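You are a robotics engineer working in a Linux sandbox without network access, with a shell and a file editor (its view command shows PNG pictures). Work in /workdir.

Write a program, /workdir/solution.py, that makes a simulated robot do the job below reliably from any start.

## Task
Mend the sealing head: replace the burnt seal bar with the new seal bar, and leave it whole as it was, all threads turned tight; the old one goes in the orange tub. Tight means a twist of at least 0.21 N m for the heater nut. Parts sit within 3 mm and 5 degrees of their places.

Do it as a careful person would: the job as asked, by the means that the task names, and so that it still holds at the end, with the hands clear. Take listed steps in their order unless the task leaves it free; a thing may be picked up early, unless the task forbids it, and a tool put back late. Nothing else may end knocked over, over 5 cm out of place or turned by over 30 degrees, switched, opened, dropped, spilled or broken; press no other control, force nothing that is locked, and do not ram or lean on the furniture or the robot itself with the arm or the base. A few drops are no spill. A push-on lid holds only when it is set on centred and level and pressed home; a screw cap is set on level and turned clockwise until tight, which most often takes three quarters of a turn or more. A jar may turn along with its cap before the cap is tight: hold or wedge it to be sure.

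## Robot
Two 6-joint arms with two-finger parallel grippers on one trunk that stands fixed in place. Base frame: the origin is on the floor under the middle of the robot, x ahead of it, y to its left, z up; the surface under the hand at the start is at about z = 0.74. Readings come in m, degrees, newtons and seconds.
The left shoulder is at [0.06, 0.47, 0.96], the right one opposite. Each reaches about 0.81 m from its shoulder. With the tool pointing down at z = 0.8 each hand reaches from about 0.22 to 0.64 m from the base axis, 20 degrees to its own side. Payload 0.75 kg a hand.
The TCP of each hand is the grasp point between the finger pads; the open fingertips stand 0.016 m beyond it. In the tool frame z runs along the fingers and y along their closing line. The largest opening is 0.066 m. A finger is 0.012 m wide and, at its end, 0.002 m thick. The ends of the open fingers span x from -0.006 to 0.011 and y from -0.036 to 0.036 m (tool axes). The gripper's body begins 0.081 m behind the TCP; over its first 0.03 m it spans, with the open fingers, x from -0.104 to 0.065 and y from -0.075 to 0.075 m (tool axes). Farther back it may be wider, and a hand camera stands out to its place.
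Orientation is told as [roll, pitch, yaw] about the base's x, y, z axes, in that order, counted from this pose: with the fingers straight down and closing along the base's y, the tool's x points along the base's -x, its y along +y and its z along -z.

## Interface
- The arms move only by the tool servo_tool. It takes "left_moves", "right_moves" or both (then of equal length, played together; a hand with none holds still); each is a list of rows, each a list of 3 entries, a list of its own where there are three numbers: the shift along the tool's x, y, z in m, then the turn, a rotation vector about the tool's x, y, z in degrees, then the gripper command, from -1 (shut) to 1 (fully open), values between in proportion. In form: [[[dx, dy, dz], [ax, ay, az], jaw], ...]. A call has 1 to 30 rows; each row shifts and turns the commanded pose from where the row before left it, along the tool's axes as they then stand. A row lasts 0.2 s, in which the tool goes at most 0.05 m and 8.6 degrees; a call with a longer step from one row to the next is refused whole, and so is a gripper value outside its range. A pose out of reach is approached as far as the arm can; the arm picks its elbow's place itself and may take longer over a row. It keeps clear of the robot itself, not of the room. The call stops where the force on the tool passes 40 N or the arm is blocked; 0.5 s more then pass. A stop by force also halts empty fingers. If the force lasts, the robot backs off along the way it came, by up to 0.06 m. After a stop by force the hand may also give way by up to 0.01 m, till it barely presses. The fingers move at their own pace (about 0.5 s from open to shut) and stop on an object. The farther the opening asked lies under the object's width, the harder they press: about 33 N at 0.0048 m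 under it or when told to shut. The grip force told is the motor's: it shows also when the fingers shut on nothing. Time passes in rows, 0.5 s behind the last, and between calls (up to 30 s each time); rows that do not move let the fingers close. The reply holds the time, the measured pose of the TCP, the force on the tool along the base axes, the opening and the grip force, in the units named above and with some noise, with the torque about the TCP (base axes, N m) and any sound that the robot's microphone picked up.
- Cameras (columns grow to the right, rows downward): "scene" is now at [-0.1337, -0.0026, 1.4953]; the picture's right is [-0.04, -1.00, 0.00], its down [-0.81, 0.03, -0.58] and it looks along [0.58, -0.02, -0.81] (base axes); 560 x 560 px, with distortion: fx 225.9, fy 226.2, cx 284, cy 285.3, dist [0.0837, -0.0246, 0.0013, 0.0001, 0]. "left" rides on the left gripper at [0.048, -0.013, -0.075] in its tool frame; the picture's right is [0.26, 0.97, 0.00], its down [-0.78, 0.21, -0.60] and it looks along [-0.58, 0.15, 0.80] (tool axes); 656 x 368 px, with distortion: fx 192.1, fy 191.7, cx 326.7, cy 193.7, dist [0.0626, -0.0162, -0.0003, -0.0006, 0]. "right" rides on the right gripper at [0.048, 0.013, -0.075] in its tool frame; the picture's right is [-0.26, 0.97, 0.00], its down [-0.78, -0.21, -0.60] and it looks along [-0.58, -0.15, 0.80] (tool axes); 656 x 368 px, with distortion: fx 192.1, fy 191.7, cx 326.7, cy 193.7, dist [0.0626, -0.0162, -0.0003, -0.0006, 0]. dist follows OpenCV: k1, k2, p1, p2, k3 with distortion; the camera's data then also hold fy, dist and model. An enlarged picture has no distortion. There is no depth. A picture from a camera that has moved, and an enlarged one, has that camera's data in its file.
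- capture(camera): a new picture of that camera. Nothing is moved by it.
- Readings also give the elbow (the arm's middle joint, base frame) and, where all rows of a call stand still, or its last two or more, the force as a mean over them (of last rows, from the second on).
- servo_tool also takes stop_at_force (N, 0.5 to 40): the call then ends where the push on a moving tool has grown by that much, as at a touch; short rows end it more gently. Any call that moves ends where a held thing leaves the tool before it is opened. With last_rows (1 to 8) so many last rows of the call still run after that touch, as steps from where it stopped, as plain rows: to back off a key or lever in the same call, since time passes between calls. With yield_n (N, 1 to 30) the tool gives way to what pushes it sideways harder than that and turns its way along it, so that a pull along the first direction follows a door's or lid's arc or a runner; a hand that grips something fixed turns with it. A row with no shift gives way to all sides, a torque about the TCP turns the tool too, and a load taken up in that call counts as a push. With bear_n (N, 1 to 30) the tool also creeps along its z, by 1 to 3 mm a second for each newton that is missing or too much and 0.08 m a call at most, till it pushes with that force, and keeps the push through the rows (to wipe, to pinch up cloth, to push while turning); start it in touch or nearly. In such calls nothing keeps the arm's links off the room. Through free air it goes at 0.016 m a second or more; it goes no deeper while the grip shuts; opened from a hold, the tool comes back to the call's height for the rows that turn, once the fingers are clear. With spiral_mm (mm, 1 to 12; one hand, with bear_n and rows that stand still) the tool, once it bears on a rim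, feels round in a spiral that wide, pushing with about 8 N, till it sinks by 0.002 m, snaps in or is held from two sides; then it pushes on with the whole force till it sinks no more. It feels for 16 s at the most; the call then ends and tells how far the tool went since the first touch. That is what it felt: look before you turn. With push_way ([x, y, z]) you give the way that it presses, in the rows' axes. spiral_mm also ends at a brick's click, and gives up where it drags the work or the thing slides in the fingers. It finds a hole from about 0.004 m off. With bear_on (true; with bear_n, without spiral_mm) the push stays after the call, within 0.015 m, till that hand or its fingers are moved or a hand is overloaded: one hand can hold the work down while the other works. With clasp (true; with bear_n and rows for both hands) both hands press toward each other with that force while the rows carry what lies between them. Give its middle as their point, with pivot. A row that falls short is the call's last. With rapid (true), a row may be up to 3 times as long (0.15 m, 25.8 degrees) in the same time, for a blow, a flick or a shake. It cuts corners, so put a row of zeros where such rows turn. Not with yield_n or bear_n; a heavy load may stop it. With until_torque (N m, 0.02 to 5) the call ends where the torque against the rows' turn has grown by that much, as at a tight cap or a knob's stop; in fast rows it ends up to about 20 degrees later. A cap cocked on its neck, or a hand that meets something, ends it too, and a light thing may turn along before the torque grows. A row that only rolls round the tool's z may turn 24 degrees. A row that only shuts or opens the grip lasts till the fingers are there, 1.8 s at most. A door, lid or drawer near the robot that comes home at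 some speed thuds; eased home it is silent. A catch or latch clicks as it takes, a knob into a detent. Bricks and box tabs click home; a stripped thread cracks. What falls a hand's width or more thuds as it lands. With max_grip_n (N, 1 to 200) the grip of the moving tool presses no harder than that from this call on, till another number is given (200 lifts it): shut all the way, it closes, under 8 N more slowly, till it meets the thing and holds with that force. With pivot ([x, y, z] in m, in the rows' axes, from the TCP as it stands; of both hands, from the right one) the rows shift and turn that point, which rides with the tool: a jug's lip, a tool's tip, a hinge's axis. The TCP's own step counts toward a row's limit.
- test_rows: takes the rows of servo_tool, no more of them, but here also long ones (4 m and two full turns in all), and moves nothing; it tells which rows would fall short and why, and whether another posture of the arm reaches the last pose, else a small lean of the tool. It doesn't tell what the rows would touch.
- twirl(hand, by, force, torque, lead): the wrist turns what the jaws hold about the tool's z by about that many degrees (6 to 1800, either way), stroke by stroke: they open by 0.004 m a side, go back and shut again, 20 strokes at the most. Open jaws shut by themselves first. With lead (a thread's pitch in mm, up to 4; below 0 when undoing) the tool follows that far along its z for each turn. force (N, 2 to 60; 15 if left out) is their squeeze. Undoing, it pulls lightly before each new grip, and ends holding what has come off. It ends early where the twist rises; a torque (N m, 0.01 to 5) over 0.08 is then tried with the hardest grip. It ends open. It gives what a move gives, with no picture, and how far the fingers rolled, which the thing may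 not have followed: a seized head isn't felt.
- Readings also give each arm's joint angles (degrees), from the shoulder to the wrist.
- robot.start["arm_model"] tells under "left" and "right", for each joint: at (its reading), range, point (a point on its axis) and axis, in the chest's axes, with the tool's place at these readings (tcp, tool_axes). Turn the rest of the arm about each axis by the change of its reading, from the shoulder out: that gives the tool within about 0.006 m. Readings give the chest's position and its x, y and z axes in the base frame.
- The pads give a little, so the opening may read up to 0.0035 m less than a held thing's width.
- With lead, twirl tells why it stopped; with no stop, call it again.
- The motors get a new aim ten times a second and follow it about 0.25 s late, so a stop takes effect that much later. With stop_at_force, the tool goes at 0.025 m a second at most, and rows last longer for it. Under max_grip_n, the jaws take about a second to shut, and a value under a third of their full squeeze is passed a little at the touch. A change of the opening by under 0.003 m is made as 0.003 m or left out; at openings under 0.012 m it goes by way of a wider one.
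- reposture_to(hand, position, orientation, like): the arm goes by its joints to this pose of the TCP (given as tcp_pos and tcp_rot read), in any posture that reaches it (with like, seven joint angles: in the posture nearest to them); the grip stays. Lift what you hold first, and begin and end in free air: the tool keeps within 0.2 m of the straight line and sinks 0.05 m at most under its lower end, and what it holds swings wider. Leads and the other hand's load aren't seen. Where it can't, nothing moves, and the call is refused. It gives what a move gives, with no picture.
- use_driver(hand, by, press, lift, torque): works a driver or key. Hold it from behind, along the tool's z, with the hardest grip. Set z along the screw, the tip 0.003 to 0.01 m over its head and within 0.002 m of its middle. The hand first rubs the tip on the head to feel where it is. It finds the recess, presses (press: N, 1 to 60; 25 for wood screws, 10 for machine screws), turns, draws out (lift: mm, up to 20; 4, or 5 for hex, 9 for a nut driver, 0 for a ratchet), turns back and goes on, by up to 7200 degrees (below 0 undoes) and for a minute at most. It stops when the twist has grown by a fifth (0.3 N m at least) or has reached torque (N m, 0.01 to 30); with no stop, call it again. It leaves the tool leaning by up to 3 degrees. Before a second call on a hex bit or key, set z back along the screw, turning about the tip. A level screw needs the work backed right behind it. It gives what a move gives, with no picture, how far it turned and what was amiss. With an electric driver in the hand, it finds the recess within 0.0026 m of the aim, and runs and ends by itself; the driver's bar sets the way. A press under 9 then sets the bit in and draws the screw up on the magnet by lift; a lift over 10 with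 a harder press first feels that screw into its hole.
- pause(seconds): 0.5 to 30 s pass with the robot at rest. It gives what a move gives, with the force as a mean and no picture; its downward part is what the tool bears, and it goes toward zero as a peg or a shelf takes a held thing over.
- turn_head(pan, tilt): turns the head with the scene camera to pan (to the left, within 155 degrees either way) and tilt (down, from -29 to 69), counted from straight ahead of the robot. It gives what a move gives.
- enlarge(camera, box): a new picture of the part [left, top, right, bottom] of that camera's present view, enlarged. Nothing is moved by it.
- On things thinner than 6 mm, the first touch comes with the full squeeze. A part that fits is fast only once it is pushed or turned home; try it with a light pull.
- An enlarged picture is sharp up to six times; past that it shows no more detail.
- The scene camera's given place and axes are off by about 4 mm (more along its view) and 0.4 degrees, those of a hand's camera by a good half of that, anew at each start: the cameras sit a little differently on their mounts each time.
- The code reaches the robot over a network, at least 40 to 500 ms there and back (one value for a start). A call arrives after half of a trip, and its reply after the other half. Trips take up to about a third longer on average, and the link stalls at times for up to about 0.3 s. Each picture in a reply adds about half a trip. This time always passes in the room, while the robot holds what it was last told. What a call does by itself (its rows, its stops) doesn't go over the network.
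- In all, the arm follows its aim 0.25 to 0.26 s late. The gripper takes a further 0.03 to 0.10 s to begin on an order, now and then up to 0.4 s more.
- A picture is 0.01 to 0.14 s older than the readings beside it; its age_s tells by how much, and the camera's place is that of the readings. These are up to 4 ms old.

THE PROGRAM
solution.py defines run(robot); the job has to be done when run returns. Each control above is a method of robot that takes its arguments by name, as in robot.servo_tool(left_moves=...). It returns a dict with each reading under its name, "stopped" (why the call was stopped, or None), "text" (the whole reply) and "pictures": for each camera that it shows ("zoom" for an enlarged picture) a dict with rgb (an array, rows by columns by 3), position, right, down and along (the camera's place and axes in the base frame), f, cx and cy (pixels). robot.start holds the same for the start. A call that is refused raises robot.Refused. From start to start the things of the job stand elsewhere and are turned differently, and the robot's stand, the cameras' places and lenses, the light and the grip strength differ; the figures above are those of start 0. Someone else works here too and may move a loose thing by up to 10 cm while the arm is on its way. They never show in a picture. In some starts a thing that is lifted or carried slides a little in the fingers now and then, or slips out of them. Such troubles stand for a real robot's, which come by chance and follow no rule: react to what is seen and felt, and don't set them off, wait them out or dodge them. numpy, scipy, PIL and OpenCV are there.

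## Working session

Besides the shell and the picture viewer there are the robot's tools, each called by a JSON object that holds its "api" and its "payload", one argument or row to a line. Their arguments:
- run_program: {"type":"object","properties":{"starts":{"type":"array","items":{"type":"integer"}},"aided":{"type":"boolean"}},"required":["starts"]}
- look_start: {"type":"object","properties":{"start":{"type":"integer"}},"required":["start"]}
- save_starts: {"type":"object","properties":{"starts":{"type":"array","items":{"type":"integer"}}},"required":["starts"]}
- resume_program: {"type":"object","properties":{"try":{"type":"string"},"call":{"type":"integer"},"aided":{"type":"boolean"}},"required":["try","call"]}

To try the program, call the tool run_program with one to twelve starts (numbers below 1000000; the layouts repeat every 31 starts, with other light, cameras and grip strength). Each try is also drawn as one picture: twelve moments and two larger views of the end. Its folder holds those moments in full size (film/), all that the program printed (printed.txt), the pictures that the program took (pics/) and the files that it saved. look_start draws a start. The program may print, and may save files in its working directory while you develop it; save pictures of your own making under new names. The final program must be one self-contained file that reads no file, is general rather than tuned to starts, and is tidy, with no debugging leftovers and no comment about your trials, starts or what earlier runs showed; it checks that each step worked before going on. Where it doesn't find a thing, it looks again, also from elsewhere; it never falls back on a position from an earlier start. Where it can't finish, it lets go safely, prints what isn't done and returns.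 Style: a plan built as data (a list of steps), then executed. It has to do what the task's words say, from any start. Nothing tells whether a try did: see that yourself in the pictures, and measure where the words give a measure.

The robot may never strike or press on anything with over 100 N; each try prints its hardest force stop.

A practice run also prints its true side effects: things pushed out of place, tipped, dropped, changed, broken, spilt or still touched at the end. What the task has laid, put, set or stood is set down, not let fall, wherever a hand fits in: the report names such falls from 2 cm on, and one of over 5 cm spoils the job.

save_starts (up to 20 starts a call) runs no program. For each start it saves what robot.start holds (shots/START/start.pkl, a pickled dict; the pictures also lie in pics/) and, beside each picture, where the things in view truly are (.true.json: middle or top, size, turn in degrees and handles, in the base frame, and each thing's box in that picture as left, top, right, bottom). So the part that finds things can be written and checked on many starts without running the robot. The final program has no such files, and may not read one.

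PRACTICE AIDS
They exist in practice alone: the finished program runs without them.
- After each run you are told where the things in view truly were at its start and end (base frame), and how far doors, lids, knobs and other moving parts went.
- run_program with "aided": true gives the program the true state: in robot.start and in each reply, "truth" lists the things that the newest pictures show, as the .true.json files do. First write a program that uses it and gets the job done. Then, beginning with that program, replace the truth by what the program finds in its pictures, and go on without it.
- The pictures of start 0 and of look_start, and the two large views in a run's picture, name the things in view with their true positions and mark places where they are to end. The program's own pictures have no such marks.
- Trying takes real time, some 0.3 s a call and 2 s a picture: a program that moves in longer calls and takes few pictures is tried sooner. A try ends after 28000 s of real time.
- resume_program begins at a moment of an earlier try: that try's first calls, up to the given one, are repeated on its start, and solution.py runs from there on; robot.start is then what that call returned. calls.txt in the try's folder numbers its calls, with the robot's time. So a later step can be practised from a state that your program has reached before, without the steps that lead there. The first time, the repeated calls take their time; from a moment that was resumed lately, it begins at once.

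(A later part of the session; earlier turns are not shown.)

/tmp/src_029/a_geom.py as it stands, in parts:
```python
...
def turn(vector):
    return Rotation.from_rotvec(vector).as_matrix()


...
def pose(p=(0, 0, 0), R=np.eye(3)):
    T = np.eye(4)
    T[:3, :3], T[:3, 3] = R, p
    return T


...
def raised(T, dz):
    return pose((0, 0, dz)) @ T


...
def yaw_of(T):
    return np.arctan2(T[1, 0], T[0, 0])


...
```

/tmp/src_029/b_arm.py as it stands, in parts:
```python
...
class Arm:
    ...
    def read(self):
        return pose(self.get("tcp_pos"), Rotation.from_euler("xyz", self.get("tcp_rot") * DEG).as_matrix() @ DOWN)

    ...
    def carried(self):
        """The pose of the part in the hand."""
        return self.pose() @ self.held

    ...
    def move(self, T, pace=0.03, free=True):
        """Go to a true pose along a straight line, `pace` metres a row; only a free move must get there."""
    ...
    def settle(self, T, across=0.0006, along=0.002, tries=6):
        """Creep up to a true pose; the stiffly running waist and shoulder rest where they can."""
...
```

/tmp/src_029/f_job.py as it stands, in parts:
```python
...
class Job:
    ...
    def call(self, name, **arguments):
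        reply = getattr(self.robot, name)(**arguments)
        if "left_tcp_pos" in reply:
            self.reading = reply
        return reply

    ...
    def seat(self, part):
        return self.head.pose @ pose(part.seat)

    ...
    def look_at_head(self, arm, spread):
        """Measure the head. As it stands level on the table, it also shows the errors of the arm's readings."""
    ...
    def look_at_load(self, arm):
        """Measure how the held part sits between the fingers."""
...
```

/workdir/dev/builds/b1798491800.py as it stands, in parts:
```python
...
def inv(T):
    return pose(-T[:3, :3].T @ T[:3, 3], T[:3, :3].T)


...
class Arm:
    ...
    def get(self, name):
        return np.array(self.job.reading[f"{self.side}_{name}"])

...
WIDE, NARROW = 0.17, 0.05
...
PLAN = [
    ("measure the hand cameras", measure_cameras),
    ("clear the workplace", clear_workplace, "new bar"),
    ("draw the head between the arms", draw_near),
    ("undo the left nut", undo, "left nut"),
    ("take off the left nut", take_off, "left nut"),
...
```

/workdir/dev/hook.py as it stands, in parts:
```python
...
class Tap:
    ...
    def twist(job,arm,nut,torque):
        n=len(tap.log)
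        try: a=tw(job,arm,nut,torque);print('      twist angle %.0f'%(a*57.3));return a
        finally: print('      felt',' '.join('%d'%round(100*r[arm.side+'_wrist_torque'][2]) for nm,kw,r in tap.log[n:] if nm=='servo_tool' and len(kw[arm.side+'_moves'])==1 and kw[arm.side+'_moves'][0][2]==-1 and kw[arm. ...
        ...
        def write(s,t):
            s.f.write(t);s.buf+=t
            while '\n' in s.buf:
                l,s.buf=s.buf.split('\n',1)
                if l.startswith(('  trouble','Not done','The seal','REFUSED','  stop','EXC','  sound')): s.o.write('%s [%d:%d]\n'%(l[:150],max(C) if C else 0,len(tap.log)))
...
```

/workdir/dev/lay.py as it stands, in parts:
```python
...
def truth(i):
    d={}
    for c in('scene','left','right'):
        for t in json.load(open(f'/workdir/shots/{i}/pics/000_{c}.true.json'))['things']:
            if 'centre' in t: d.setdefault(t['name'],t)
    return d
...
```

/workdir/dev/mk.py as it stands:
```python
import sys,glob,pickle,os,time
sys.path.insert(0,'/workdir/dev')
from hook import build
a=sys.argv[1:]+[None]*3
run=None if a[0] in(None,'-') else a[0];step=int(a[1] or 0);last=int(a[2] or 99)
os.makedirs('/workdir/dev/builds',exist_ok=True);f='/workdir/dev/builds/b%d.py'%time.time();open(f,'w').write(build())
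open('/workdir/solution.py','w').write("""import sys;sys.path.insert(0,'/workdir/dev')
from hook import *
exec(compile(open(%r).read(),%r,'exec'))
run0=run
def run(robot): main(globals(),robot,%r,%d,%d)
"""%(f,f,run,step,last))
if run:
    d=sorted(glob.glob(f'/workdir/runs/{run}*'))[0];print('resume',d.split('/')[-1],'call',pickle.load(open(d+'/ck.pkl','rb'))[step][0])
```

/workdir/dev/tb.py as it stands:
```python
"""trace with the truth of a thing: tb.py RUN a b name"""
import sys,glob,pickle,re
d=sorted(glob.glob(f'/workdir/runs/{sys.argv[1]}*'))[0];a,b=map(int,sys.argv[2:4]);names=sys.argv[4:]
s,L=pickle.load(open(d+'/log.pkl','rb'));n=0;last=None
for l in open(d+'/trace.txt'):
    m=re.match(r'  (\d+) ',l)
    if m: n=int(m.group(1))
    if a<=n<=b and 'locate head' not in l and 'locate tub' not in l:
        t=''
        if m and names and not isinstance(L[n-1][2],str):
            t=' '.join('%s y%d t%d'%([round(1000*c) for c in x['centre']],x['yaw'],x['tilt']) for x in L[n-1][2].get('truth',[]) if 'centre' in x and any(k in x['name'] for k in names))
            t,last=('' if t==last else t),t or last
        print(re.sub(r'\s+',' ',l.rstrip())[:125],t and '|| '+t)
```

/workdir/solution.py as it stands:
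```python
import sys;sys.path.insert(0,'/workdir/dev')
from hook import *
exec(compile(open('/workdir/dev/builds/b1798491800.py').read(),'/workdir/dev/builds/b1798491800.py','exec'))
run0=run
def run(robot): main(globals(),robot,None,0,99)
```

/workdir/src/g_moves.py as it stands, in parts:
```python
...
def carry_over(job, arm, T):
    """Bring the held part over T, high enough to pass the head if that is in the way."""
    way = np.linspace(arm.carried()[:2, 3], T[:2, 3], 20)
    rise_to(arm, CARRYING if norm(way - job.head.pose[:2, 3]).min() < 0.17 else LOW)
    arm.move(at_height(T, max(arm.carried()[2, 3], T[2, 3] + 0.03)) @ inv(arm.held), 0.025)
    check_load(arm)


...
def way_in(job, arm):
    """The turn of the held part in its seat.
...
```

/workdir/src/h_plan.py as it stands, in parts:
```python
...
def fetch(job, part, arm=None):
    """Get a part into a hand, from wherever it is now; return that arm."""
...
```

```bash
cd /workdir; cat dev/vw.py dev/mont.py; for s in 1 2 3 10 16 28; do echo start $s; grep "see head" runs/030_start$s/trace.txt | awk '{printf "%s:%s ", $1,$4}' | fold -w 3000; echo; done | sed 's/:0\./:/g'
```

```text
"""pictures of a run with the poses that the run used (from views.pkl)"""
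import sys;sys.path.insert(0,'/workdir/dev')
from hook import *
exec(build())
me=sys.modules[__name__].__dict__
def load(run):
    d=sorted(glob.glob(f'/workdir/runs/{run}*'))[0];return pickle.load(open(d+'/log.pkl','rb'))[1],pickle.load(open(d+'/views.pkl','rb'))
def view_of(L,V,n,fin=None):
    v=View(L[n-1][2]['pictures']['zoom']);e=V[n];v.pose=e['cam'];v.shrink(e['size'][0]/v.size[0] if fin is None else fin);return v
def pic(name,*items,k=3):
    ims=[draw(me,v,T,s,k)[...,::-1] for v,T,s in items]
    h=max(i.shape[0] for i in ims)
    cv2.imwrite(name,np.hstack([np.pad(i,((0,h-i.shape[0]),(0,4),(0,0))) for i in ims]))
import sys
from PIL import Image,ImageDraw
def mont(files,out,cols=3,w=656,h=400,labels=None):
    rows=(len(files)+cols-1)//cols
    W=Image.new('RGB',(cols*w,rows*h))
    for i,f in enumerate(files):
        im=Image.open(f) if isinstance(f,str) else Image.fromarray(f)
        k=min(w/im.width,h/im.height);im=im.resize((int(im.width*k),int(im.height*k)),Image.LANCZOS)
        W.paste(im,((i%cols)*w,(i//cols)*h))
        lab=labels[i] if labels else (f.split('/')[-1] if isinstance(f,str) else str(i))
        ImageDraw.Draw(W).text(((i%cols)*w+3,(i//cols)*h+3),lab,fill=(255,255,0))
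    W.save(out)
if __name__=='__main__':
    mont(sys.argv[5:],sys.argv[1],int(sys.argv[2]),int(sys.argv[3]),int(sys.argv[4]))
start 1
9:74 11:70 25:70 27:73 29:72 34:69 43:70 52:71 61:67 68:64 76:67 83:66 92:65 101:65 110:73 112:65 131:73 133:71 137:62 146:59 154:56 162:58 169:58 178:59 186:59 195:57 204:63 213:73 215:73 237:66 239:71 261:64 263:63 295:82 321:86 324:78 335:74 339:73 356:68 359:73 370:69 374:65 394:67 397:71 403:76 407:64 410:71 412:61 417:52 425:53 432:55 439:52 447:49 456:50 462:51 482:20 507:34 530:34 555:16 582:14 608:16 635:13 
start 2
9:68 11:72 24:60 26:70 28:63 32:66 40:64 47:66 56:65 62:64 69:65 77:65 86:66 92:55 101:66 103:63 121:64 123:68 127:60 136:58 144:56 152:60 161:61 170:58 178:57 187:58 195:65 204:58 206:61 229:76 231:67 250:79 252:75 285:68 288:79 299:73 303:72 321:53 324:55 335:64 339:53 359:72 362:70 373:65 377:63 386:72 390:77 400:70 404:79 414:72 418:70 428:69 432:72 442:71 469:70 472:82 483:66 487:55 490:60 492:68 498:68 506:69 514:67 520:64 526:63 532:60 540:46 559:56 562:69 569:65 573:64 576:65 578:55 582:50 590:51 598:51 607:47 615:48 624:46 633:56 637:57 639:50 645:49 670:50 694:51 725:60 727:50 732:47 756:42 781:50 811:58 813:50 819:47 844:46 868:49 899:55 901:50 906:47 931:45 956:48 986:58 988:48 993:47 1017:48 1041:47 1072:59 1074:52 1079:48 1103:46 1128:46 1158:58 1160:52 1166:42 1191:45 1216:44 
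start 3
9:77 11:69 23:73 25:73 27:70 34:78 43:76 52:76 60:71 68:73 76:73 85:74 94:74 102:66 111:65 113:64 135:69 137:76 144:61 151:62 160:57 168:59 177:59 186:64 193:61 202:62 211:66 220:68 222:70 243:70 245:69 264:69 266:68 302:85 305:75 311:77 315:78 335:77 338:61 349:70 353:56 371:59 374:54 384:59 388:58 398:68 402:63 407:68 411:67 418:66 422:60 425:58 427:56 432:57 441:58 450:61 458:55 467:54 476:55 484:43 506:33 530:31 563:27 587:31 614:28 639:29 
start 10
9:50 11:70 24:64 26:73 28:64 36:60 45:57 54:57 63:55 72:57 81:53 90:56 98:58 106:61 115:72 117:63 137:56 139:65 144:64 153:63 160:58 166:60 174:61 183:65 191:64 199:61 208:56 217:56 219:58 239:57 241:55 265:59 267:62 302:83 305:72 316:74 320:71 340:32 364:32 389:38 392:78 398:66 402:50 424:58 427:55 437:71 441:65 450:66 454:63 457:50 459:48 464:41 472:46 478:46 484:45 493:44 499:45 508:63 529:69 532:74 541:74 545:72 548:65 550:60 554:62 563:64 571:62 578:62 590:61 592:64 599:62 612:63 614:63 623:58 638:59 640:63 645:53 653:50 667:60 669:65 674:52 689:67 691:62 698:51 712:55 714:60 723:52 
start 16
9:69 11:68 28:56 30:70 32:65 37:65 45:61 52:59 58:61 66:63 74:58 83:61 90:60 98:69 107:69 109:60 128:69 130:63 135:66 143:59 152:61 161:65 169:71 178:69 185:68 194:60 203:54 212:64 214:64 233:61 235:54 254:58 256:63 291:70 294:77 301:74 305:76 325:33 348:35 351:77 362:69 366:55 386:55 389:73 395:66 399:69 410:70 414:50 417:58 419:55 424:51 433:51 442:49 451:47 460:46 467:35 474:55 476:53 480:37 488:43 510:57 513:54 520:52 524:55 527:60 529:57 535:66 544:66 552:71 561:64 569:70 578:63 587:55 591:56 593:50 597:65 621:61 646:66 677:54 679:53 689:45 697:46 699:37 706:44 714:47 716:40 722:44 730:46 732:40 737:46 745:44 747:42 753:48 761:44 763:40 771:45 
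start 28
9:70 11:68 29:57 33:60 35:69 41:61 49:66 57:60 66:66 75:71 84:75 93:74 101:67 109:61 118:62 120:67 136:71 138:60 145:51 154:53 163:54 170:53 179:56 188:56 197:58 204:55 212:72 221:63 223:63 244:73 246:65 266:68 268:65 281:74 283:75 347:54 350:75 361:78 365:71 388:57 391:78 402:59 406:64 424:71 427:71 437:72 441:56 444:66 446:63 450:63 458:66 465:65 474:61 483:65 490:55 496:59 518:53 521:74 531:74 535:70 538:68 540:79 544:66 552:66 561:65 570:63 578:62 585:60 593:70 598:70 600:72 605:67 628:65 637:75 643:68 645:65 651:64 678:59 684:64 686:71 695:62 711:64 717:66 719:62 726:67 739:67 748:67 750:63 765:68 
```

```bash
cd /workdir/runs; python3 ../dev/mont.py /tmp/m.png 3 600 420 030_start1/v462.jpg 030_start1/v482.jpg 030_start1/v555.jpg 030_start3/v484.jpg 030_start3/v506.jpg 030_start10/v340.jpg 030_start16/v325.jpg 030_start16/v467.jpg 030_start10/v464.jpg
```

```text
(no output)
```

View /tmp/m.png

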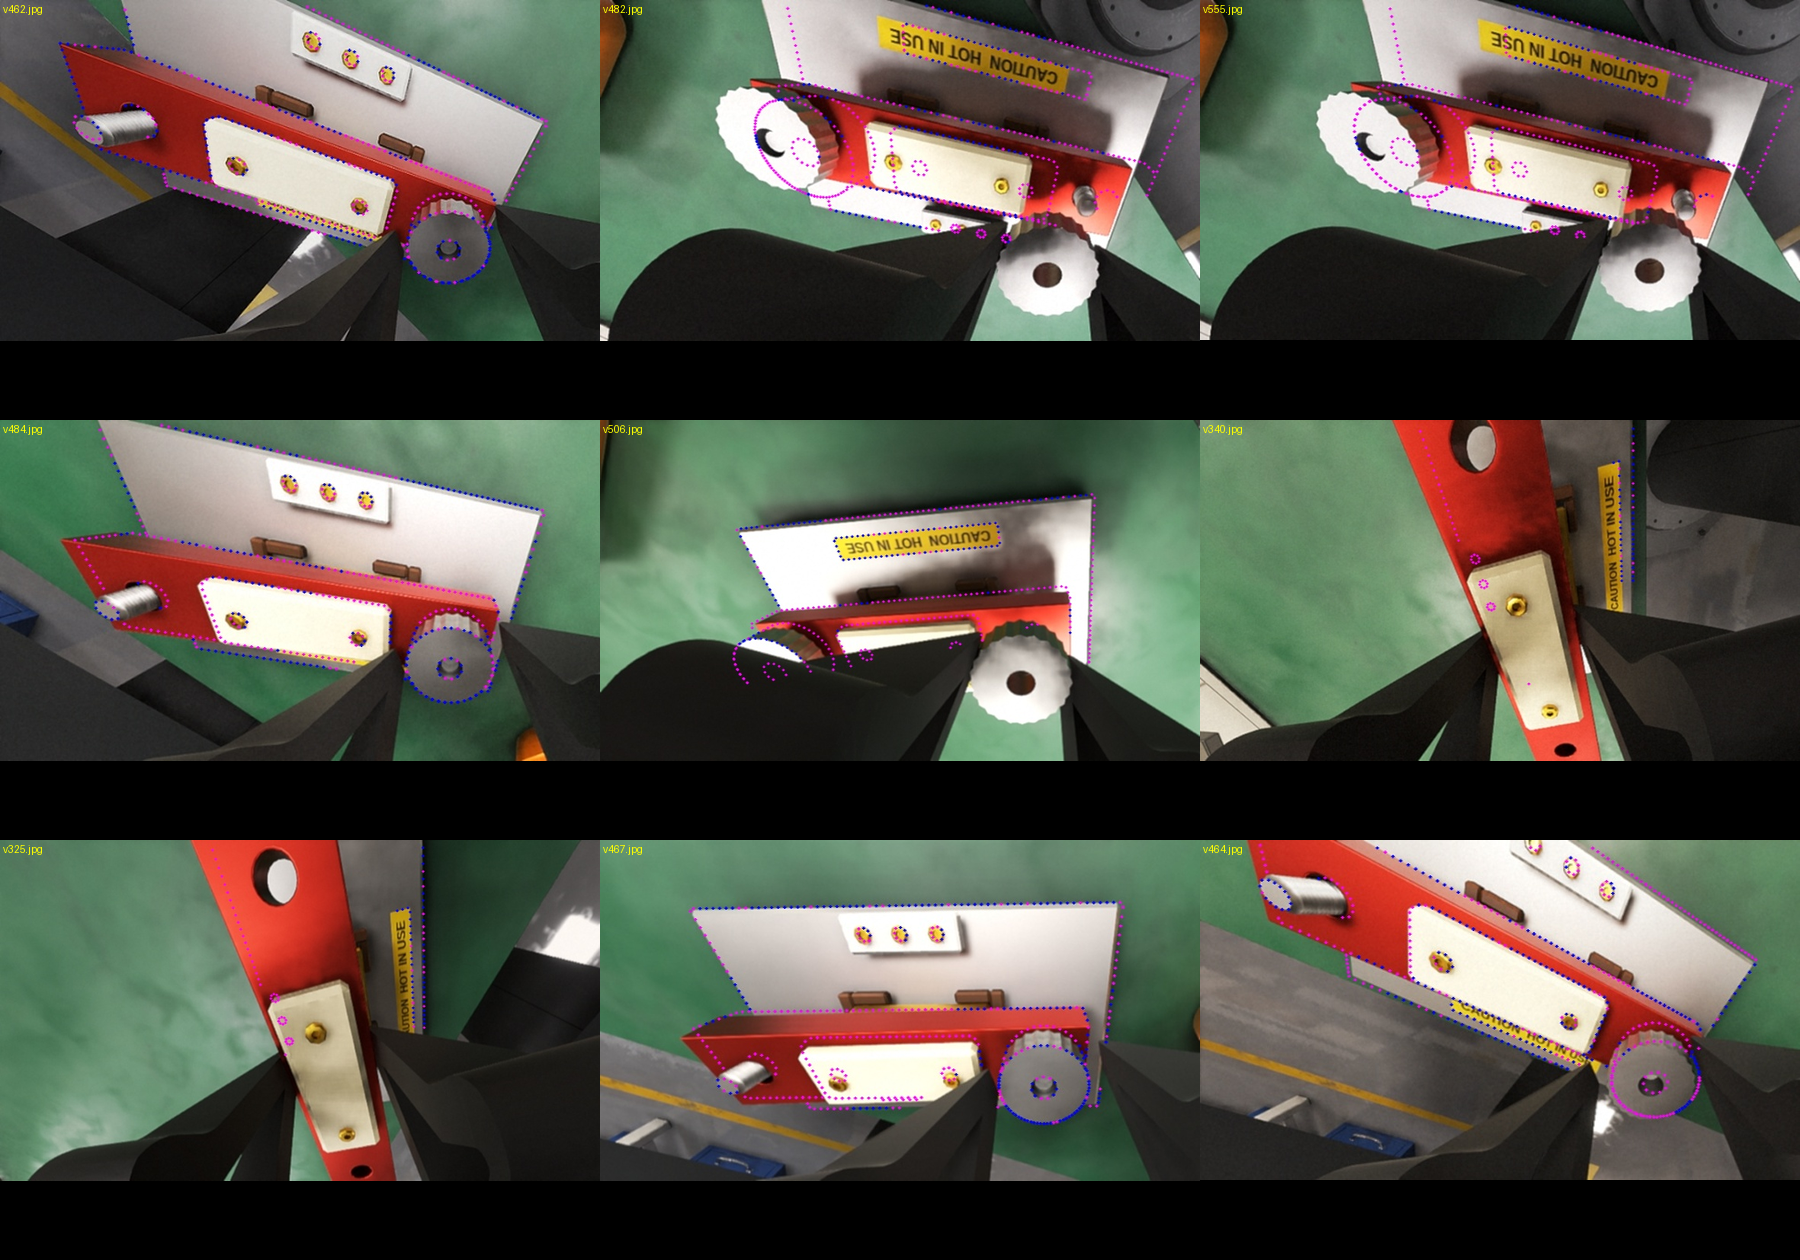

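```bash
cd /workdir; python3 dev/tb.py 030_start16 345 490 "heater block" "new seal" | grep -v " r mv \| st \|      held\| load " | cut -c1-200 | head -90
```

```text
 held [-0.4 2. 19. ] tilt 0.3 
 348 see head 0.35 [-3.1 -9.2 0.1] [ 0. -0. -2.1] || [325, -8, 773] y119 t8 [335, -7, 847] y-59 t0
 held [-0.8 3. 20.1] tilt 0.2 
 351 see head 0.77 [0.3 0.3 1. ] [-0.1 -0. -0.1] || [325, -8, 773] y119 t8 [326, -7, 839] y-61 t1
 358 r mv! [327. -6. 830.] e [0.5 0.1 0.5 0.3 0.3 0.1] F [1. 2. 2.] w 0.0296 || [325, -8, 773] y119 t8 [325, -7, 824] y-61 t1
 359 r mv! [327. -5. 803.] e [-0.1 0.5 4.2 0.3 -0. -0.3] F [-0. 0. 7.] w 0.0296 || [325, -8, 774] y119 t7 [324, -7, 798] y-61 t1
 held [-0.9 2.8 19.9] tilt 0.5 
 362 see head 0.69 [ 0.5 0.2 -0.5] [ 0.3 -0.5 -0. ] 
 366 see head 0.55 [-0.5 0.4 1.1] [ 1.8 -0.6 0.1] 
 367 seat heater block rise 0.0 0.62 [-0.5 0.3 -0.4] [1.1 0.4 0.1] 
set the right nut on its stud 
 [step 11 call 367 t 617.4] 
 372 locate right nut [1.21] [ 279. -181. 740.] 
 374 see right nut 0.82 [ 4.6 -6.2 -2. ] [-0. 0.7 -2.1] 
 376 see right nut 0.82 [-0.1 2.7 -0.1] [-1.4 -1.7 -0.3] 
 held [-0.4 1.6 19.5] tilt 0.4 
 386 see head 0.55 [-0.4 1.4 0.4] [-0.3 0.1 0.1] 
 held [-1.5 2.2 20. ] tilt 0.9 
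 389 see head 0.73 [0.4 0.5 0.2] [-0.1 -0.2 -0.2] 
 392 r mv! [347. -52. 833.] e [ 0.2 2.9 3.9 0.6 -0.5 -0.2] F [-1. -2. 5.] w 0.0286 
 held [-2. 2.6 19.9] tilt 0.8 
 395 see head 0.66 [0.4 0.3 0.5] [ 0. -0.2 -0.1] 
 held [-1.6 2.3 20.2] tilt 1.0 
 399 see head 0.69 [-0.7 -0.3 0.1] [ 0. 0. -0.1] 
 406 r mv! [348. -54. 830.] e [ 2. -0.7 1.2 0.2 -0.2 -0.1] F [0. 2. 2.] w 0.0286 
 407 r mv! [348. -54. 826.] e [ 2.2 -0.2 1.6 0.2 -0.2 0.1] F [2. 2. 2.] w 0.0286 
 held [-1.7 2.6 19.9] tilt 1.2 
 410 see head 0.70 [ 0.3 0.7 -0.4] [0.1 0.2 0. ] 
 414 see head 0.50 [-0.7 -0.7 -0. ] [-0.1 0.6 0.4] 
 415 seat right nut rise 7.0 0.51 [ 0.7 1. -1.7] [-0.1 0.1 0. ] 
 in hand [-1.5 2.3 53.1] 
run the right nut down 
 [step 12 call 415 t 683.6] 
 417 see head 0.58 [-2.5 -2. -0.8] [-1. 0.8 0.2] 
 419 see head 0.55 [ 0.3 0.4 -0.2] [-0.5 0.3 0. ] 
 424 see head 0.51 [3.1 0.7 0.9] [-0.4 0.8 -0.2] 
 425 seat right nut rise 7.0 0.71 [ 0.4 0. -0. ] [-0. 0. 0.] 
 in hand [ 0.4 4.9 20.9] 
 430 r roll [355.8 -60.2 828.5] q6 -161 F [-0. 1. 6.] Tz 0.03 w 0.0282 || [325, -8, 773] y119 t8 [323, -8, 797] y-61 t6
 433 see head 0.51 [ 0.5 -0.6 0.3] [-0.2 0.1 -0.5] || [324, -8, 773] y119 t8 [323, -8, 797] y-61 t6
 434 seat right nut rise 5.8 0.68 [0.1 0. 0.1] [-0. 0. 0.] 
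 in hand [-0.8 0.5 22.5] 
 439 r roll [354.6 -62.2 825.6] q6 -162 F [-5. -6. 3.] Tz 0.02 w 0.0282 || [324, -9, 773] y118 t8 [322, -9, 797] y-62 t6
 442 see head 0.49 [ 0.5 -1.1 -0.1] [ 0.1 0.1 -1. ] 
 443 seat right nut rise 4.8 0.72 [0.1 0. 0.1] [-0.1 -0.1 -0. ] 
 in hand [-0.8 0.2 20.6] 
 448 r roll [352.8 -64.4 828.6] q6 -161 F [1. 0. 7.] Tz 0.01 w 0.0286 || [323, -11, 773] y117 t8 [322, -10, 797] y-63 t6
 451 see head 0.47 [ 1. -1.3 0.1] [-0.2 0. -0.8] 
 452 seat right nut rise 3.7 0.60 [0.1 0.1 0.1] [-0.1 0. 0. ] 
 in hand [-0.4 1.2 25.8] 
 457 r roll [352.2 -64.2 826.7] q6 -162 F [1. 1. 6.] Tz 0.07 w 0.0286 || [323, -11, 773] y116 t8 [321, -11, 797] y-64 t6
 460 see head 0.46 [ 0.1 -0.5 -0.3] [ 0.1 0.1 -0.6] 
 461 seat right nut rise 2.6 0.58 [ 0.2 -0. -0. ] [-0. -0. 0.] 
 in hand [-1.5 1.8 24.8] 
 464 r roll [349.9 -67.1 825.9] q6 -161 F [-5. -8. 4.] Tz 0.1 w 0.0282 || [322, -13, 773] y115 t8 [321, -13, 798] y-65 t6
 467 see head 0.35 [ 1.9 -1.2 -0.2] [-0.1 -0.7 -1.1] 
 467 seat right nut rise 1.5 0.35 [ 1.9 -1.2 -0.2] [-0.1 -0.7 -1.1] 
 in hand [ 12.2 -51.7 86.9] 
 trouble: the head is not where it was 
 474 see head 0.55 [-0.9 -1.6 -0.9] [ 0.6 -0.8 -0.9] 
 476 see head 0.53 [-0.1 0.7 -0.5] [-0. -0.2 -0.2] 
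 480 see head 0.37 [4.2 0.2 0.6] [-0.2 -0.2 0.7] 
 481 seat right nut rise 1.5 0.52 [-0.1 0. -0. ] [ 0. 0. -0.] 
 in hand [-1.9 2. 22. ] 
 485 r roll [347.5 -63.3 825.9] q6 -160 F [ 0. 1. -0.] Tz 0.34 w 0.0282 || [321, -13, 773] y115 t8 [321, -14, 799] y-65 t7
 488 see head 0.43 [0.8 1.5 0.6] [ 0.3 -0.2 -0.7] 
 489 seat right nut rise 0.3 0.63 [ 0.1 -0.2 -0. ] [ 0.1 0. -0. ] 
 in hand [-2. 1.6 25. ] 
set the left nut on its stud 
 [step 13 call 490 t 812.4] 
```

```bash
cd /workdir; python3 dev/tb.py 030_start16 288 308 "new seal" "head carrier"| cut -c1-220; python3 dev/tb.py 030_start10 300 322 "new seal" "head carrier"| cut -c1-220; python3 dev/tb.py 030_start2 283 305 "new seal" "head carrier"| cut -c1-220;  python3 dev/tb.py 030_start3 300 317 "new seal" "head carrier"| cut -c1-220
```

```text
 288 load 0.71 [-0. -1. -1.] [ 0. 0.2 -0. ] || [324, -8, 778] y-61 t0 [310, 197, 795] y144 t0
 held [-0.5 -1. 21.3] tilt 0.2 
 289 l mv [318. 201. 856.] e [-0.6 0.9 -0.5 -0.1 -0. 0.3] F [ 0. 0. -7.] w 0.0235 || [324, -8, 778] y-61 t0 [309, 197, 845] y144 t0
 290 l mv [323. -3. 856.] e [-0.7 2.3 0. 0.6 -0.3 0.6] F [-6. 11. -2.] w 0.0235 || [324, -8, 778] y-61 t0 [313, -6, 845] y118 t0
 291 see head 0.70 [2.9 9.2 0.1] [ 0.1 -0.1 1.6] || [324, -8, 778] y-61 t0 [314, -7, 845] y117 t0
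 292 l mv [334. -2. 797.] e [ 1.2 1.5 -1.4 0.6 -0.4 -0.6] F [-1. 1. 0.] w 0.0235 || [324, -8, 778] y-61 t0 [325, -5, 786] y118 t1
 293 load 0.76 [0. 0.2 1.2] [ 0. -0.3 0. ] || [324, -8, 778] y-61 t0 [326, -6, 786] y118 t1
 held [-0.5 -0.7 22.6] tilt 0.1 
 294 see head 0.77 [-0.5 -0.2 0.3] [0.1 0.2 0.2] || [324, -8, 778] y-61 t0 [326, -5, 785] y118 t1
 296 l st [333. -4. 797.] e [ 0.3 -0. 0.5 -0.1 0.1 0. ] F [-6. 9. -1.] w 0.0235 || [324, -8, 778] y-61 t0 [324, -7, 787] y119 t0
 297 l mv! [334. -3. 785.] e [ 1.3 0.7 0.7 0.1 -0. 0.2] F [ 2. -4. 11.] w 0.0235 || [324, -8, 778] y-61 t0 [325, -6, 775] y119 t0
 298 l mv! [334. -4. 785.] e [ 1.5 -0.1 3.7 0. -0.2 0.1] F [-0. -1. 9.] w 0.0235 || [324, -8, 778] y-61 t0 [325, -7, 775] y119 t0
 300 load 0.78 [ 0.3 -0.1 -0.4] [0. 0. 0.] 
 held [-0.3 -0.8 22.2] tilt 0.1 
 301 see head 0.74 [-0.1 -0.3 -0.1] [-0.2 0. -0. ] 
 304 l mv [337. -5. 821.] e [ 1.3 -1. 5.2 -0.7 -0.5 0.1] F [ 1. -2. -4.] w 0.0337 || [324, -8, 778] y-61 t0 [325, -8, 773] y119 t8
 305 see head 0.76 [0.2 0.4 0.2] [0.1 0. 0.1] 
 306 seat new bar rise 0.0 0.68 [ 0.8 -0.3 0.3] [ 0.4 0.2 -0. ] 
set the heater block back 
 [step 10 call 306 t 518.1] 
 307 l mv [337. -5. 872.] e [ 1. -0.2 2.3 -0. -0. 0.3] F [ 0. -1. -4.] w 0.0337 
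 308 l mv [278. 438. 944.] e [-2.5 -1.6 -5.7 -0.9 0.5 -0.5] F [6. 0. 1.] w 0.0337 
 300 l mv [348. 379. 857.] e [-2.5 -0.1 -1.6 -0.1 0.3 0.1] F [-0. -1. -7.] w 0.0235 || [343, -3, 778] y-91 t0 [342, 374, 844] y-129 t1
 301 l mv [342. 1. 857.] e [ 0. 1.2 0.3 0.4 -0.3 0.3] F [-6. 12. -3.] w 0.0235 || [343, -3, 778] y-91 t0 [331, -4, 846] y87 t3
 302 see head 0.83 [-2.7 12.3 -0.9] [ 0.2 -0.4 2. ] || [343, -3, 778] y-91 t0 [332, -4, 846] y87 t3
 303 l mv [356. 3. 802.] e [ 2.9 -0.1 1.1 0.1 -0.2 0.1] F [ 0. -1. 0.] w 0.0235 || [343, -3, 778] y-91 t0 [346, -3, 789] y89 t3
 304 load 0.73 [-0.1 1. 0.7] [-0. -0.3 -0.1] 
 held [-1.5 -0.2 24.2] tilt 3.3 
 305 see head 0.72 [-0.5 0.2 0.7] [-0.1 0. 0. ] 
 311 l st [353. 3. 799.] e [ 0.5 -0.6 0.7 0.2 0.2 -0. ] F [-4. 8. -0.] w 0.0235 || [343, -3, 778] y-91 t0 [343, -3, 787] y89 t3
 312 l mv! [353. 5. 786.] e [ 0.3 1.2 -0.4 0.2 0.1 0.3] F [ 0. -1. 1.] w 0.0235 || [343, -3, 778] y-91 t0 [343, -1, 774] y89 t3
 313 l mv! [353. 5. 785.] e [ 0.7 1.1 2. 0.1 -0. 0.2] F [ 2. -3. 10.] w 0.0235 || [343, -3, 778] y-91 t0 [343, -1, 773] y89 t3
 315 load 0.65 [-0.1 -0.1 -0.2] [-0. 0.3 -0. ] 
 held [-1.5 -0.3 23.9] tilt 3.0 
 316 see head 0.74 [-0.1 -0. -0. ] [-0.1 0. 0.1] 
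 319 l mv [353. 2. 818.] e [-0.5 -1.1 2.2 -0.3 -0.1 0. ] F [ 2. 0. -4.] w 0.0336 
 320 see head 0.71 [ 0.1 -0.1 0.1] [ 0.1 0.1 -0. ] 
 321 seat new bar rise 0.0 0.72 [-1.3 0.6 -0.5] [-0.9 0.6 -0.1] 
set the heater block back 
 [step 10 call 321 t 487.8] 
 322 l mv [351. -1. 870.] e [-1.3 -0.1 0.2 0.1 -0.2 -0.1] F [ 1. -0. -4.] w 0.0336 
 283 l mv [421. 375. 860.] e [-0.9 0.5 -0.9 0.2 0.2 0.2] F [-1. 1. -7.] w 0.0235 || [346, 3, 778] y-23 t0 [424, 383, 845] y81 t1
 284 l mv [342. 8. 863.] e [ 1.4 1.6 2.8 -0.1 0. 0.2] F [-6. 10. -3.] w 0.0235 || [346, 3, 778] y-23 t0 [349, 15, 848] y156 t1
 285 see head 0.68 [ 2.6 -10.2 -0.1] [-0.1 -0.3 1.7] 
 286 l mv [341. -3. 804.] e [ 2.8 -0.7 1.7 -0.1 -0.1 -0.2] F [-7. 11. -0.] w 0.0235 || [346, 3, 778] y-23 t0 [349, 3, 790] y157 t1
 287 load 0.72 [-0.6 0.5 0.3] [-0. 0. -0.] 
 held [-1.6 -0.2 26.1] tilt 0.5 
 288 see head 0.79 [-0.5 -0. 0.8] [ 0.1 0.1 -0.2] || [346, 3, 778] y-23 t0 [349, 2, 790] y157 t1
 294 l st [337. -4. 801.] e [-0.1 -1.3 0.7 -0. 0.1 -0.1] F [-4. 7. -1.] w 0.0235 || [346, 3, 778] y-23 t0 [345, 2, 787] y157 t1
 295 l mv! [336. -4. 789.] e [-0.8 -1.4 1.2 -0.3 0.2 -0. ] F [ 1. -4. 5.] w 0.0235 || [346, 3, 778] y-23 t0 [344, 2, 775] y157 t1
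 296 l mv! [336. -4. 789.] e [-0.9 -1.4 3.8 -0.3 0.1 -0. ] F [-0. 1. 10.] w 0.0235 || [346, 3, 778] y-23 t0 [344, 2, 775] y157 t0
 298 load 0.68 [ 0.4 -0. -0.9] [ 0. 0.2 -0. ] || [346, 3, 778] y-23 t0 [344, 2, 775] y157 t1
 held [-1.1 -0.2 25.1] tilt 0.2 
 299 see head 0.73 [-0.5 0.3 0.5] [0.3 0.4 0.2] 
 302 l mv [337. -6. 822.] e [-0.5 -0.3 3. -0.2 0. -0. ] F [-1. 2. -3.] w 0.0335 || [346, 3, 778] y-23 t0 [345, 3, 775] y157 t9
 303 see head 0.72 [ 0.8 -0.4 -0.5] [-0.2 -0.4 -0.1] 
 304 seat new bar rise 0.0 0.57 [ 0.7 1.3 -0.2] [0.4 0.5 0. ] 
set the heater block back 
 [step 10 call 304 t 430.4] 
 305 l mv [336. -4. 871.] e [ 0.5 0. 0.6 -0. -0.3 -0.1] F [-2. 1. -3.] w 0.0335 
 300 l mv [390. 296. 858.] e [-0.2 0.1 -1.3 -0.1 0.1 0.1] F [-1. 1. -8.] w 0.0235 || [325, 17, 778] y-44 t0 [395, 293, 845] y-113 t0
 301 l mv [325. 22. 861.] e [-1.5 0.4 2.4 0.1 0.1 -0.2] F [-6. 10. -3.] w 0.0235 || [325, 17, 778] y-44 t0 [326, 19, 846] y-43 t1
 302 see head 0.85 [-2.1 -2.4 0.8] [-0. -0. -0.5] || [325, 17, 778] y-44 t0 [325, 18, 846] y-43 t1
 303 l mv [323. 19. 802.] e [-0.1 -1.4 0.9 -0. -0.1 0. ] F [ 1. -2. -0.] w 0.0235 || [325, 17, 778] y-44 t0 [324, 17, 788] y-43 t1
 304 load 0.81 [-0. 0.4 0.9] [-0. 0.6 0. ] 
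 held [-1.5 -0.5 25.5] tilt 0.8 
 305 see head 0.75 [-0.1 0.4 1. ] [0.1 0.1 0. ] 
 306 l st [324. 20. 799.] e [ 0.4 -0.2 -0.5 0.4 0.2 -0.1] F [ 0. -1. 1.] w 0.0235 || [325, 17, 778] y-44 t0 [324, 18, 786] y-44 t1
 307 l mv! [323. 20. 788.] e [-0. 0.2 0.5 0.2 0. 0.1] F [ 1. -3. 6.] w 0.0235 || [325, 17, 778] y-44 t0 [324, 18, 775] y-43 t1
 308 l mv! [323. 20. 788.] e [-0. 0.1 3.3 0.2 0. -0.1] F [-0. -1. 8.] w 0.0235 || [325, 17, 778] y-44 t0 [324, 18, 775] y-44 t1
 310 load 0.78 [-0.3 -0.1 -1.1] [-0. 2.4 -0. ] || [325, 17, 778] y-44 t0 [324, 18, 774] y-44 t1
 held [-0.7 -0.5 24.5] tilt 1.6 
 311 see head 0.77 [0.1 0.2 0.3] [-0. 0.3 -0. ] 
 314 l mv [327. 19. 817.] e [ 1.1 -0.2 0.1 -0.2 -0.3 -0.1] F [-1. 1. -4.] w 0.0336 || [325, 17, 778] y-44 t0 [324, 18, 773] y-43 t3
 315 see head 0.78 [ 0.3 -0.1 -0.2] [-0. -0.2 -0. ] 
 316 seat new bar rise 0.0 0.77 [-0.9 0.3 -0.6] [-0.3 1.5 -0.1] 
set the heater block back 
 [step 10 call 316 t 434.9] 
 317 l mv [326. 21. 870.] e [-0.5 2.1 0.3 -0. 0. 0.2] F [-2. 2. -4.] w 0.0336 
```

```bash
cd /workdir/runs; ls 030_start16/v29* 030_start16/v30* | tr '\n' ' '; python3 ../dev/mont.py /tmp/m.png 3 600 380 030_start16/v293.jpg 030_start16/v294.jpg 030_start16/v301.jpg 030_start16/v305.jpg 030_start16/v306.jpg 030_start10/v305.jpg 030_start10/v321.jpg 030_start2/v304.jpg 030_start3/v316.jpg
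```

```text
030_start16/v291.jpg 030_start16/v293.jpg 030_start16/v294.jpg 030_start16/v300.jpg 030_start16/v301.jpg 030_start16/v305.jpg 030_start16/v306.jpg 
```

View /tmp/m.png

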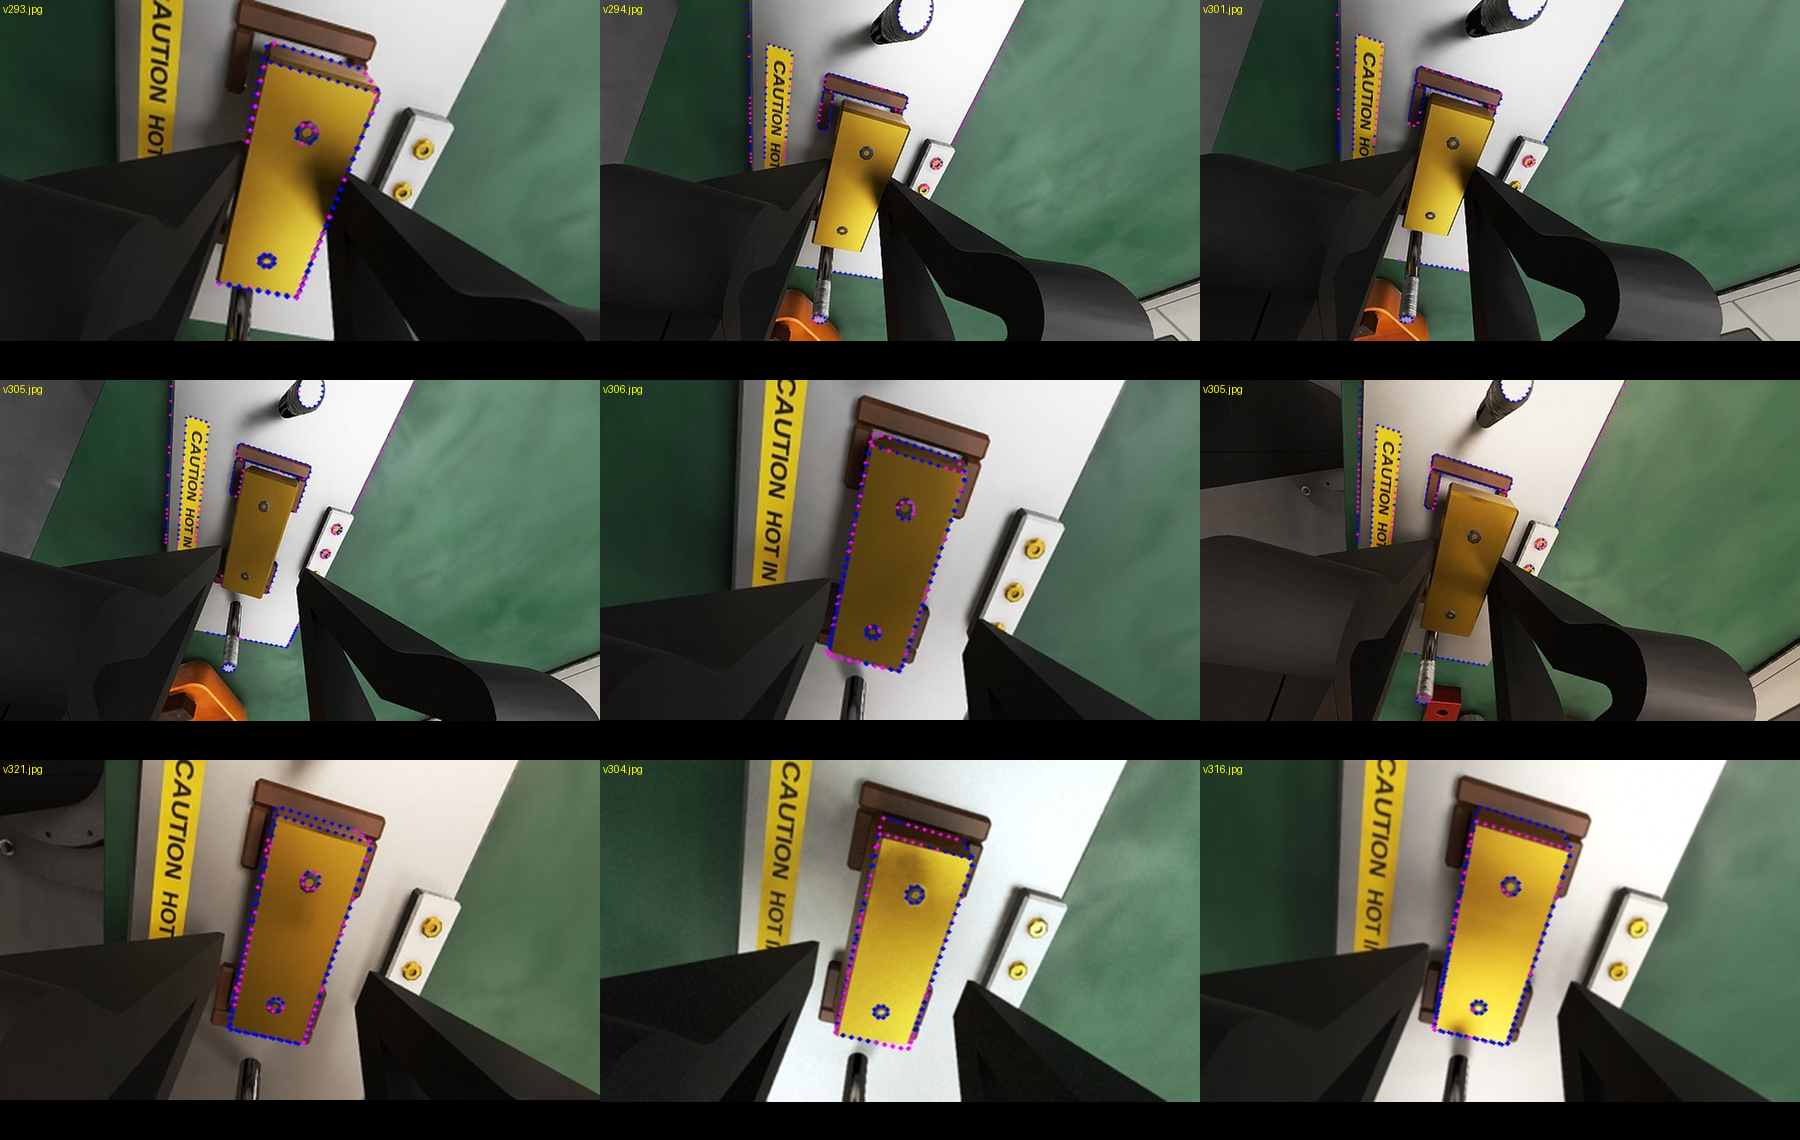

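```bash
cd /workdir; cat > dev/mkx.py <<'E'
"""mkx.py RUN STEP LAST extra.py : like mk.py, with extra code run after the build"""
import sys,subprocess
print(subprocess.run(['python3','/workdir/dev/mk.py']+sys.argv[1:4],capture_output=True,text=True).stdout,end='')
s=open('/workdir/solution.py').read()
open('/workdir/solution.py','w').write(s.replace('run0=run\n',open(sys.argv[4]).read()+'\nrun0=run\n'))
E
cat > dev/x_ledge.py <<'E'
def exp(job,part):
    arm=fetch(job,part);tap=job.robot;twist=way_in(job,arm)
    def tool(h,a=(0,0)): return job.seat(part)@twist@pose((*a,h))@inv(arm.held)
    def rel(): return ((inv(job.seat(part)@twist)@arm.carried())[:3,3]*1000).round(1)
    def true():
        b=tap.truth['new seal bar'][0];h=tap.truth['head carrier'][0]
        return (turn([0,0,-yaw_of(job.seat(part)@twist)])@(np.array(b['centre'])-h['centre'])*1000+[0,0,6]).round(1),b['tilt']
    def look(): job.look_at_load(arm);job.look_at_head(arm,NARROW)
    carry_over(job,arm,job.seat(part)@twist);job.look_at_head(arm,WIDE)
    for a in [(0,2),(0,-2),(0,4),(3,0),(-2,0),(0,0)]:
        a=np.array(a)*.001
        arm.move(tool(.014,a),.01);look();arm.settle(tool(.010,a),.0005);r0=rel()
        arm.move(tool(-.001,a),.003,free=False);r1=rel();F=arm.get('contact_force');look()
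        print('X',a*1000,r0,'->',r1,F,'seen',rel(),'true',true())
        t0=job.reading['time_s']
        r=job.call('servo_tool',**{arm.side+'_moves':[[[0,0,0],[0,0,0],-1]]*2},bear_n=8,spiral_mm=4)
        arm.command=arm.read();r1=rel();look()
        print('X   spiral',r1,'seen',rel(),'true',true(),'t %.1f'%(r['time_s']-t0),r['stopped'],'|',[l for l in r['text'].split('\n') if not l.startswith(('left','right','chest','head','truth'))][:4],arm.held[:3,3]*1000)
        arm.move(raised(arm.pose(),.012),.004)
PLAN[9]=('exp',exp,'new bar')
E
python3 dev/mkx.py 030_start16 9 9 dev/x_ledge.py
```

```text
resume 030_start16 call 274
```

{"api": "resume_program", "payload": {
  "try": "030_start16",
  "call": 274,
  "aided": true
}}

```text
start 16: the program ran to its end; ended at 673 s after 103 calls; force stops 0; side effects: w seal bar is still touched; picture: runs/031_start16/film.png
truly, at the start (base frame, m): head carrier middle [0.446, 0.045, 0.778], turned -59.0 degrees; new seal bar middle [0.311, 0.196, 0.75], turned 144.0 degrees; heater block middle [0.446, 0.045, 0.795], turned -59.0 degrees; heater nut middle [0.418, 0.091, 0.809], turned -59.0 degrees; heater nut middle [0.474, -0.002, 0.809], turned -59.0 degrees; burnt seal bar middle [0.446, 0.045, 0.772], turned -59.0 degrees; orange tub top [0.394, -0.216, 0.743], turned -114.0 degrees; orange tub middle [0.394, -0.216, 0.757], turned -114.0 degrees; repair kit board middle [0.444, 0.446, 0.744], turned -82.0 degrees
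truly, at the end (base frame, m): head carrier middle [0.323, -0.006, 0.778], turned -61.0 degrees; new seal bar middle [0.325, -0.008, 0.788], turned 119.0 degrees; heater block middle [0.345, -0.336, 0.753], turned 152.0 degrees; heater nut middle [0.403, 0.185, 0.749], turned -30.0 degrees; heater nut middle [0.276, -0.184, 0.749], turned -126.0 degrees; burnt seal bar middle [0.392, -0.219, 0.754], turned -113.0 degrees; orange tub top [0.394, -0.216, 0.743], turned -114.0 degrees; orange tub middle [0.394, -0.216, 0.757], turned -114.0 degrees; leaflet middle [0.736, 0.151, 0.873], turned -89.0 degrees
  stop 300 stopped in row 2 (left hand): it sank and bears again, or is held from two sides; the commanded pose is now the measured one [9:299]
  sound 300 ['the left tool went since the first touch:[-0.0014, -0.0008, -0.0043]'] [9:299]
  stop 316 stopped in row 2 (left hand): it sank and bears again, or is held from two sides; the commanded pose is now the measured one [9:315]
  sound 316 ['the left tool went since the first touch:[0.0007, 0.0015, -0.0039]'] [9:315]
  stop 329 stopped in row 2 (left hand): it sank and bears again, or is held from two sides; the commanded pose is now the measured one [9:328]
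  sound 329 ['the left tool went since the first touch:[-0.0048, -0.0039, -0.004]'] [9:328]
  sound 345 ['the left tool went since the first touch:[0.0004, 0.0032, -0.0014]'] [9:344]
  stop 361 stopped in row 2 (left hand): it sank and bears again, or is held from two sides; the commanded pose is now the measured one [9:360]
  sound 361 ['the left tool went since the first touch:[0.0031, -0.0037, -0.0042]'] [9:360]
  stop 374 stopped in row 2 (left hand): it sank and bears again, or is held from two sides; the commanded pose is now the measured one [9:373]
  sound 374 ['the left tool went since the first touch:[-0.0005, 0.0007, -0.0035]'] [9:373]
The sealing head is mended. [10:377]
calls 377 real 316
```

```bash
cd /workdir; grep "^X" runs/031_start16/trace.txt | cut -c1-330
```

```text
X [0. 2.] [ 0.3  1.6 10.3] -> [0.4 1.7 0.5] [-5.9  9.2  4.3] seen [0.8 1.3 1.4] true (array([-0.4,  1.4,  3. ]), 0)
X   spiral [ 1.8 -0.2 -2.7] seen [ 1.5 -0.2 -1.7] true (array([ 0.,  0., -0.]), 0) t 17.9 stopped in row 2 (left hand): it sank and bears again, or is held from two sides; the commanded pose is now the measured one | ['time_s: 527.5', 'the left tool went since the first touch: [-0.0014, -0.0008, -0.0043]', 'stopped in row 2 (lef
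X [ 0. -2.] [ 0.5 -1.   9.6] -> [ 1.  -1.2  1.9] [ 1.6 -2.2  7.2] seen [ 2.1 -0.6  1.6] true (array([ 0.9, -0.5,  3. ]), 0)
X   spiral [ 2.   1.1 -2.1] seen [-0.5  0.9 -0.1] true (array([-0.9,  0.5,  1. ]), 0) t 12.2 stopped in row 2 (left hand): it sank and bears again, or is held from two sides; the commanded pose is now the measured one | ['time_s: 554.0', 'the left tool went since the first touch: [0.0007, 0.0015, -0.0039]', 'stopped in row 2 (le
X [0. 4.] [-0.1  3.6  9.9] -> [0.3 4.5 4.2] [-6.   9.9  5.4] seen [0.3 4.3 4.3] true (array([-1.2,  4.1,  6. ]), 0)
X   spiral [ 2.1 -1.7  0.4] seen [ 1.8 -1.6  0.8] true (array([ 0.4, -1.4,  3. ]), 0) t 17.5 stopped in row 2 (left hand): it sank and bears again, or is held from two sides; the commanded pose is now the measured one | ['time_s: 582.5', 'the left tool went since the first touch: [-0.0048, -0.0039, -0.004]', 'stopped in row 2 (l
X [3. 0.] [ 2.1 -0.1  9.8] -> [ 2.1 -0.6  0.6] [ 1.6 -2.7 11.5] seen [ 1.8 -0.7  1. ] true (array([ 0.9, -0.5,  3. ]), 0)
X   spiral [-0.9  1.  -0.5] seen [-0.2  1.3 -1.5] true (array([-2.6,  1.5,  2. ]), 3) t 18.5 None | ['time_s: 615.0', 'the left tool went since the first touch: [0.0004, 0.0032, -0.0014]'] [ 1.9  -0.74 20.97]
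X [-2.  0.] [-1.2 -0.3 10. ] -> [-3.  -0.4  1. ] [ 1.2 -4.2 15.8] seen [-4.  -0.2  0.8] true (array([-3.6, -0.3,  3. ]), 6)
X   spiral [ 1.2  0.9 -3.5] seen [ 1.9  0.7 -2. ] true (array([ 1.4,  0.4, -0. ]), 0) t 16.8 stopped in row 2 (left hand): it sank and bears again, or is held from two sides; the commanded pose is now the measured one | ['time_s: 646.1', 'the left tool went since the first touch: [0.0031, -0.0037, -0.0042]', 'stopped in row 2 (l
X [0. 0.] [ 0.2 -0.2  9.3] -> [3.6 0.2 2.4] [-2.6  4.1  0.7] seen [3.9 0.8 2.9] true (array([2.7, 0.8, 5. ]), 3)
X   spiral [ 2.9  0.8 -1.7] seen [3.2 0.5 0.3] true (array([1.4, 0.4, 1. ]), 3) t 11.8 stopped in row 2 (left hand): it sank and bears again, or is held from two sides; the commanded pose is now the measured one | ['time_s: 669.4', 'the left tool went since the first touch: [-0.0005, 0.0007, -0.0035]', 'stopped in row 2 (left ha
```

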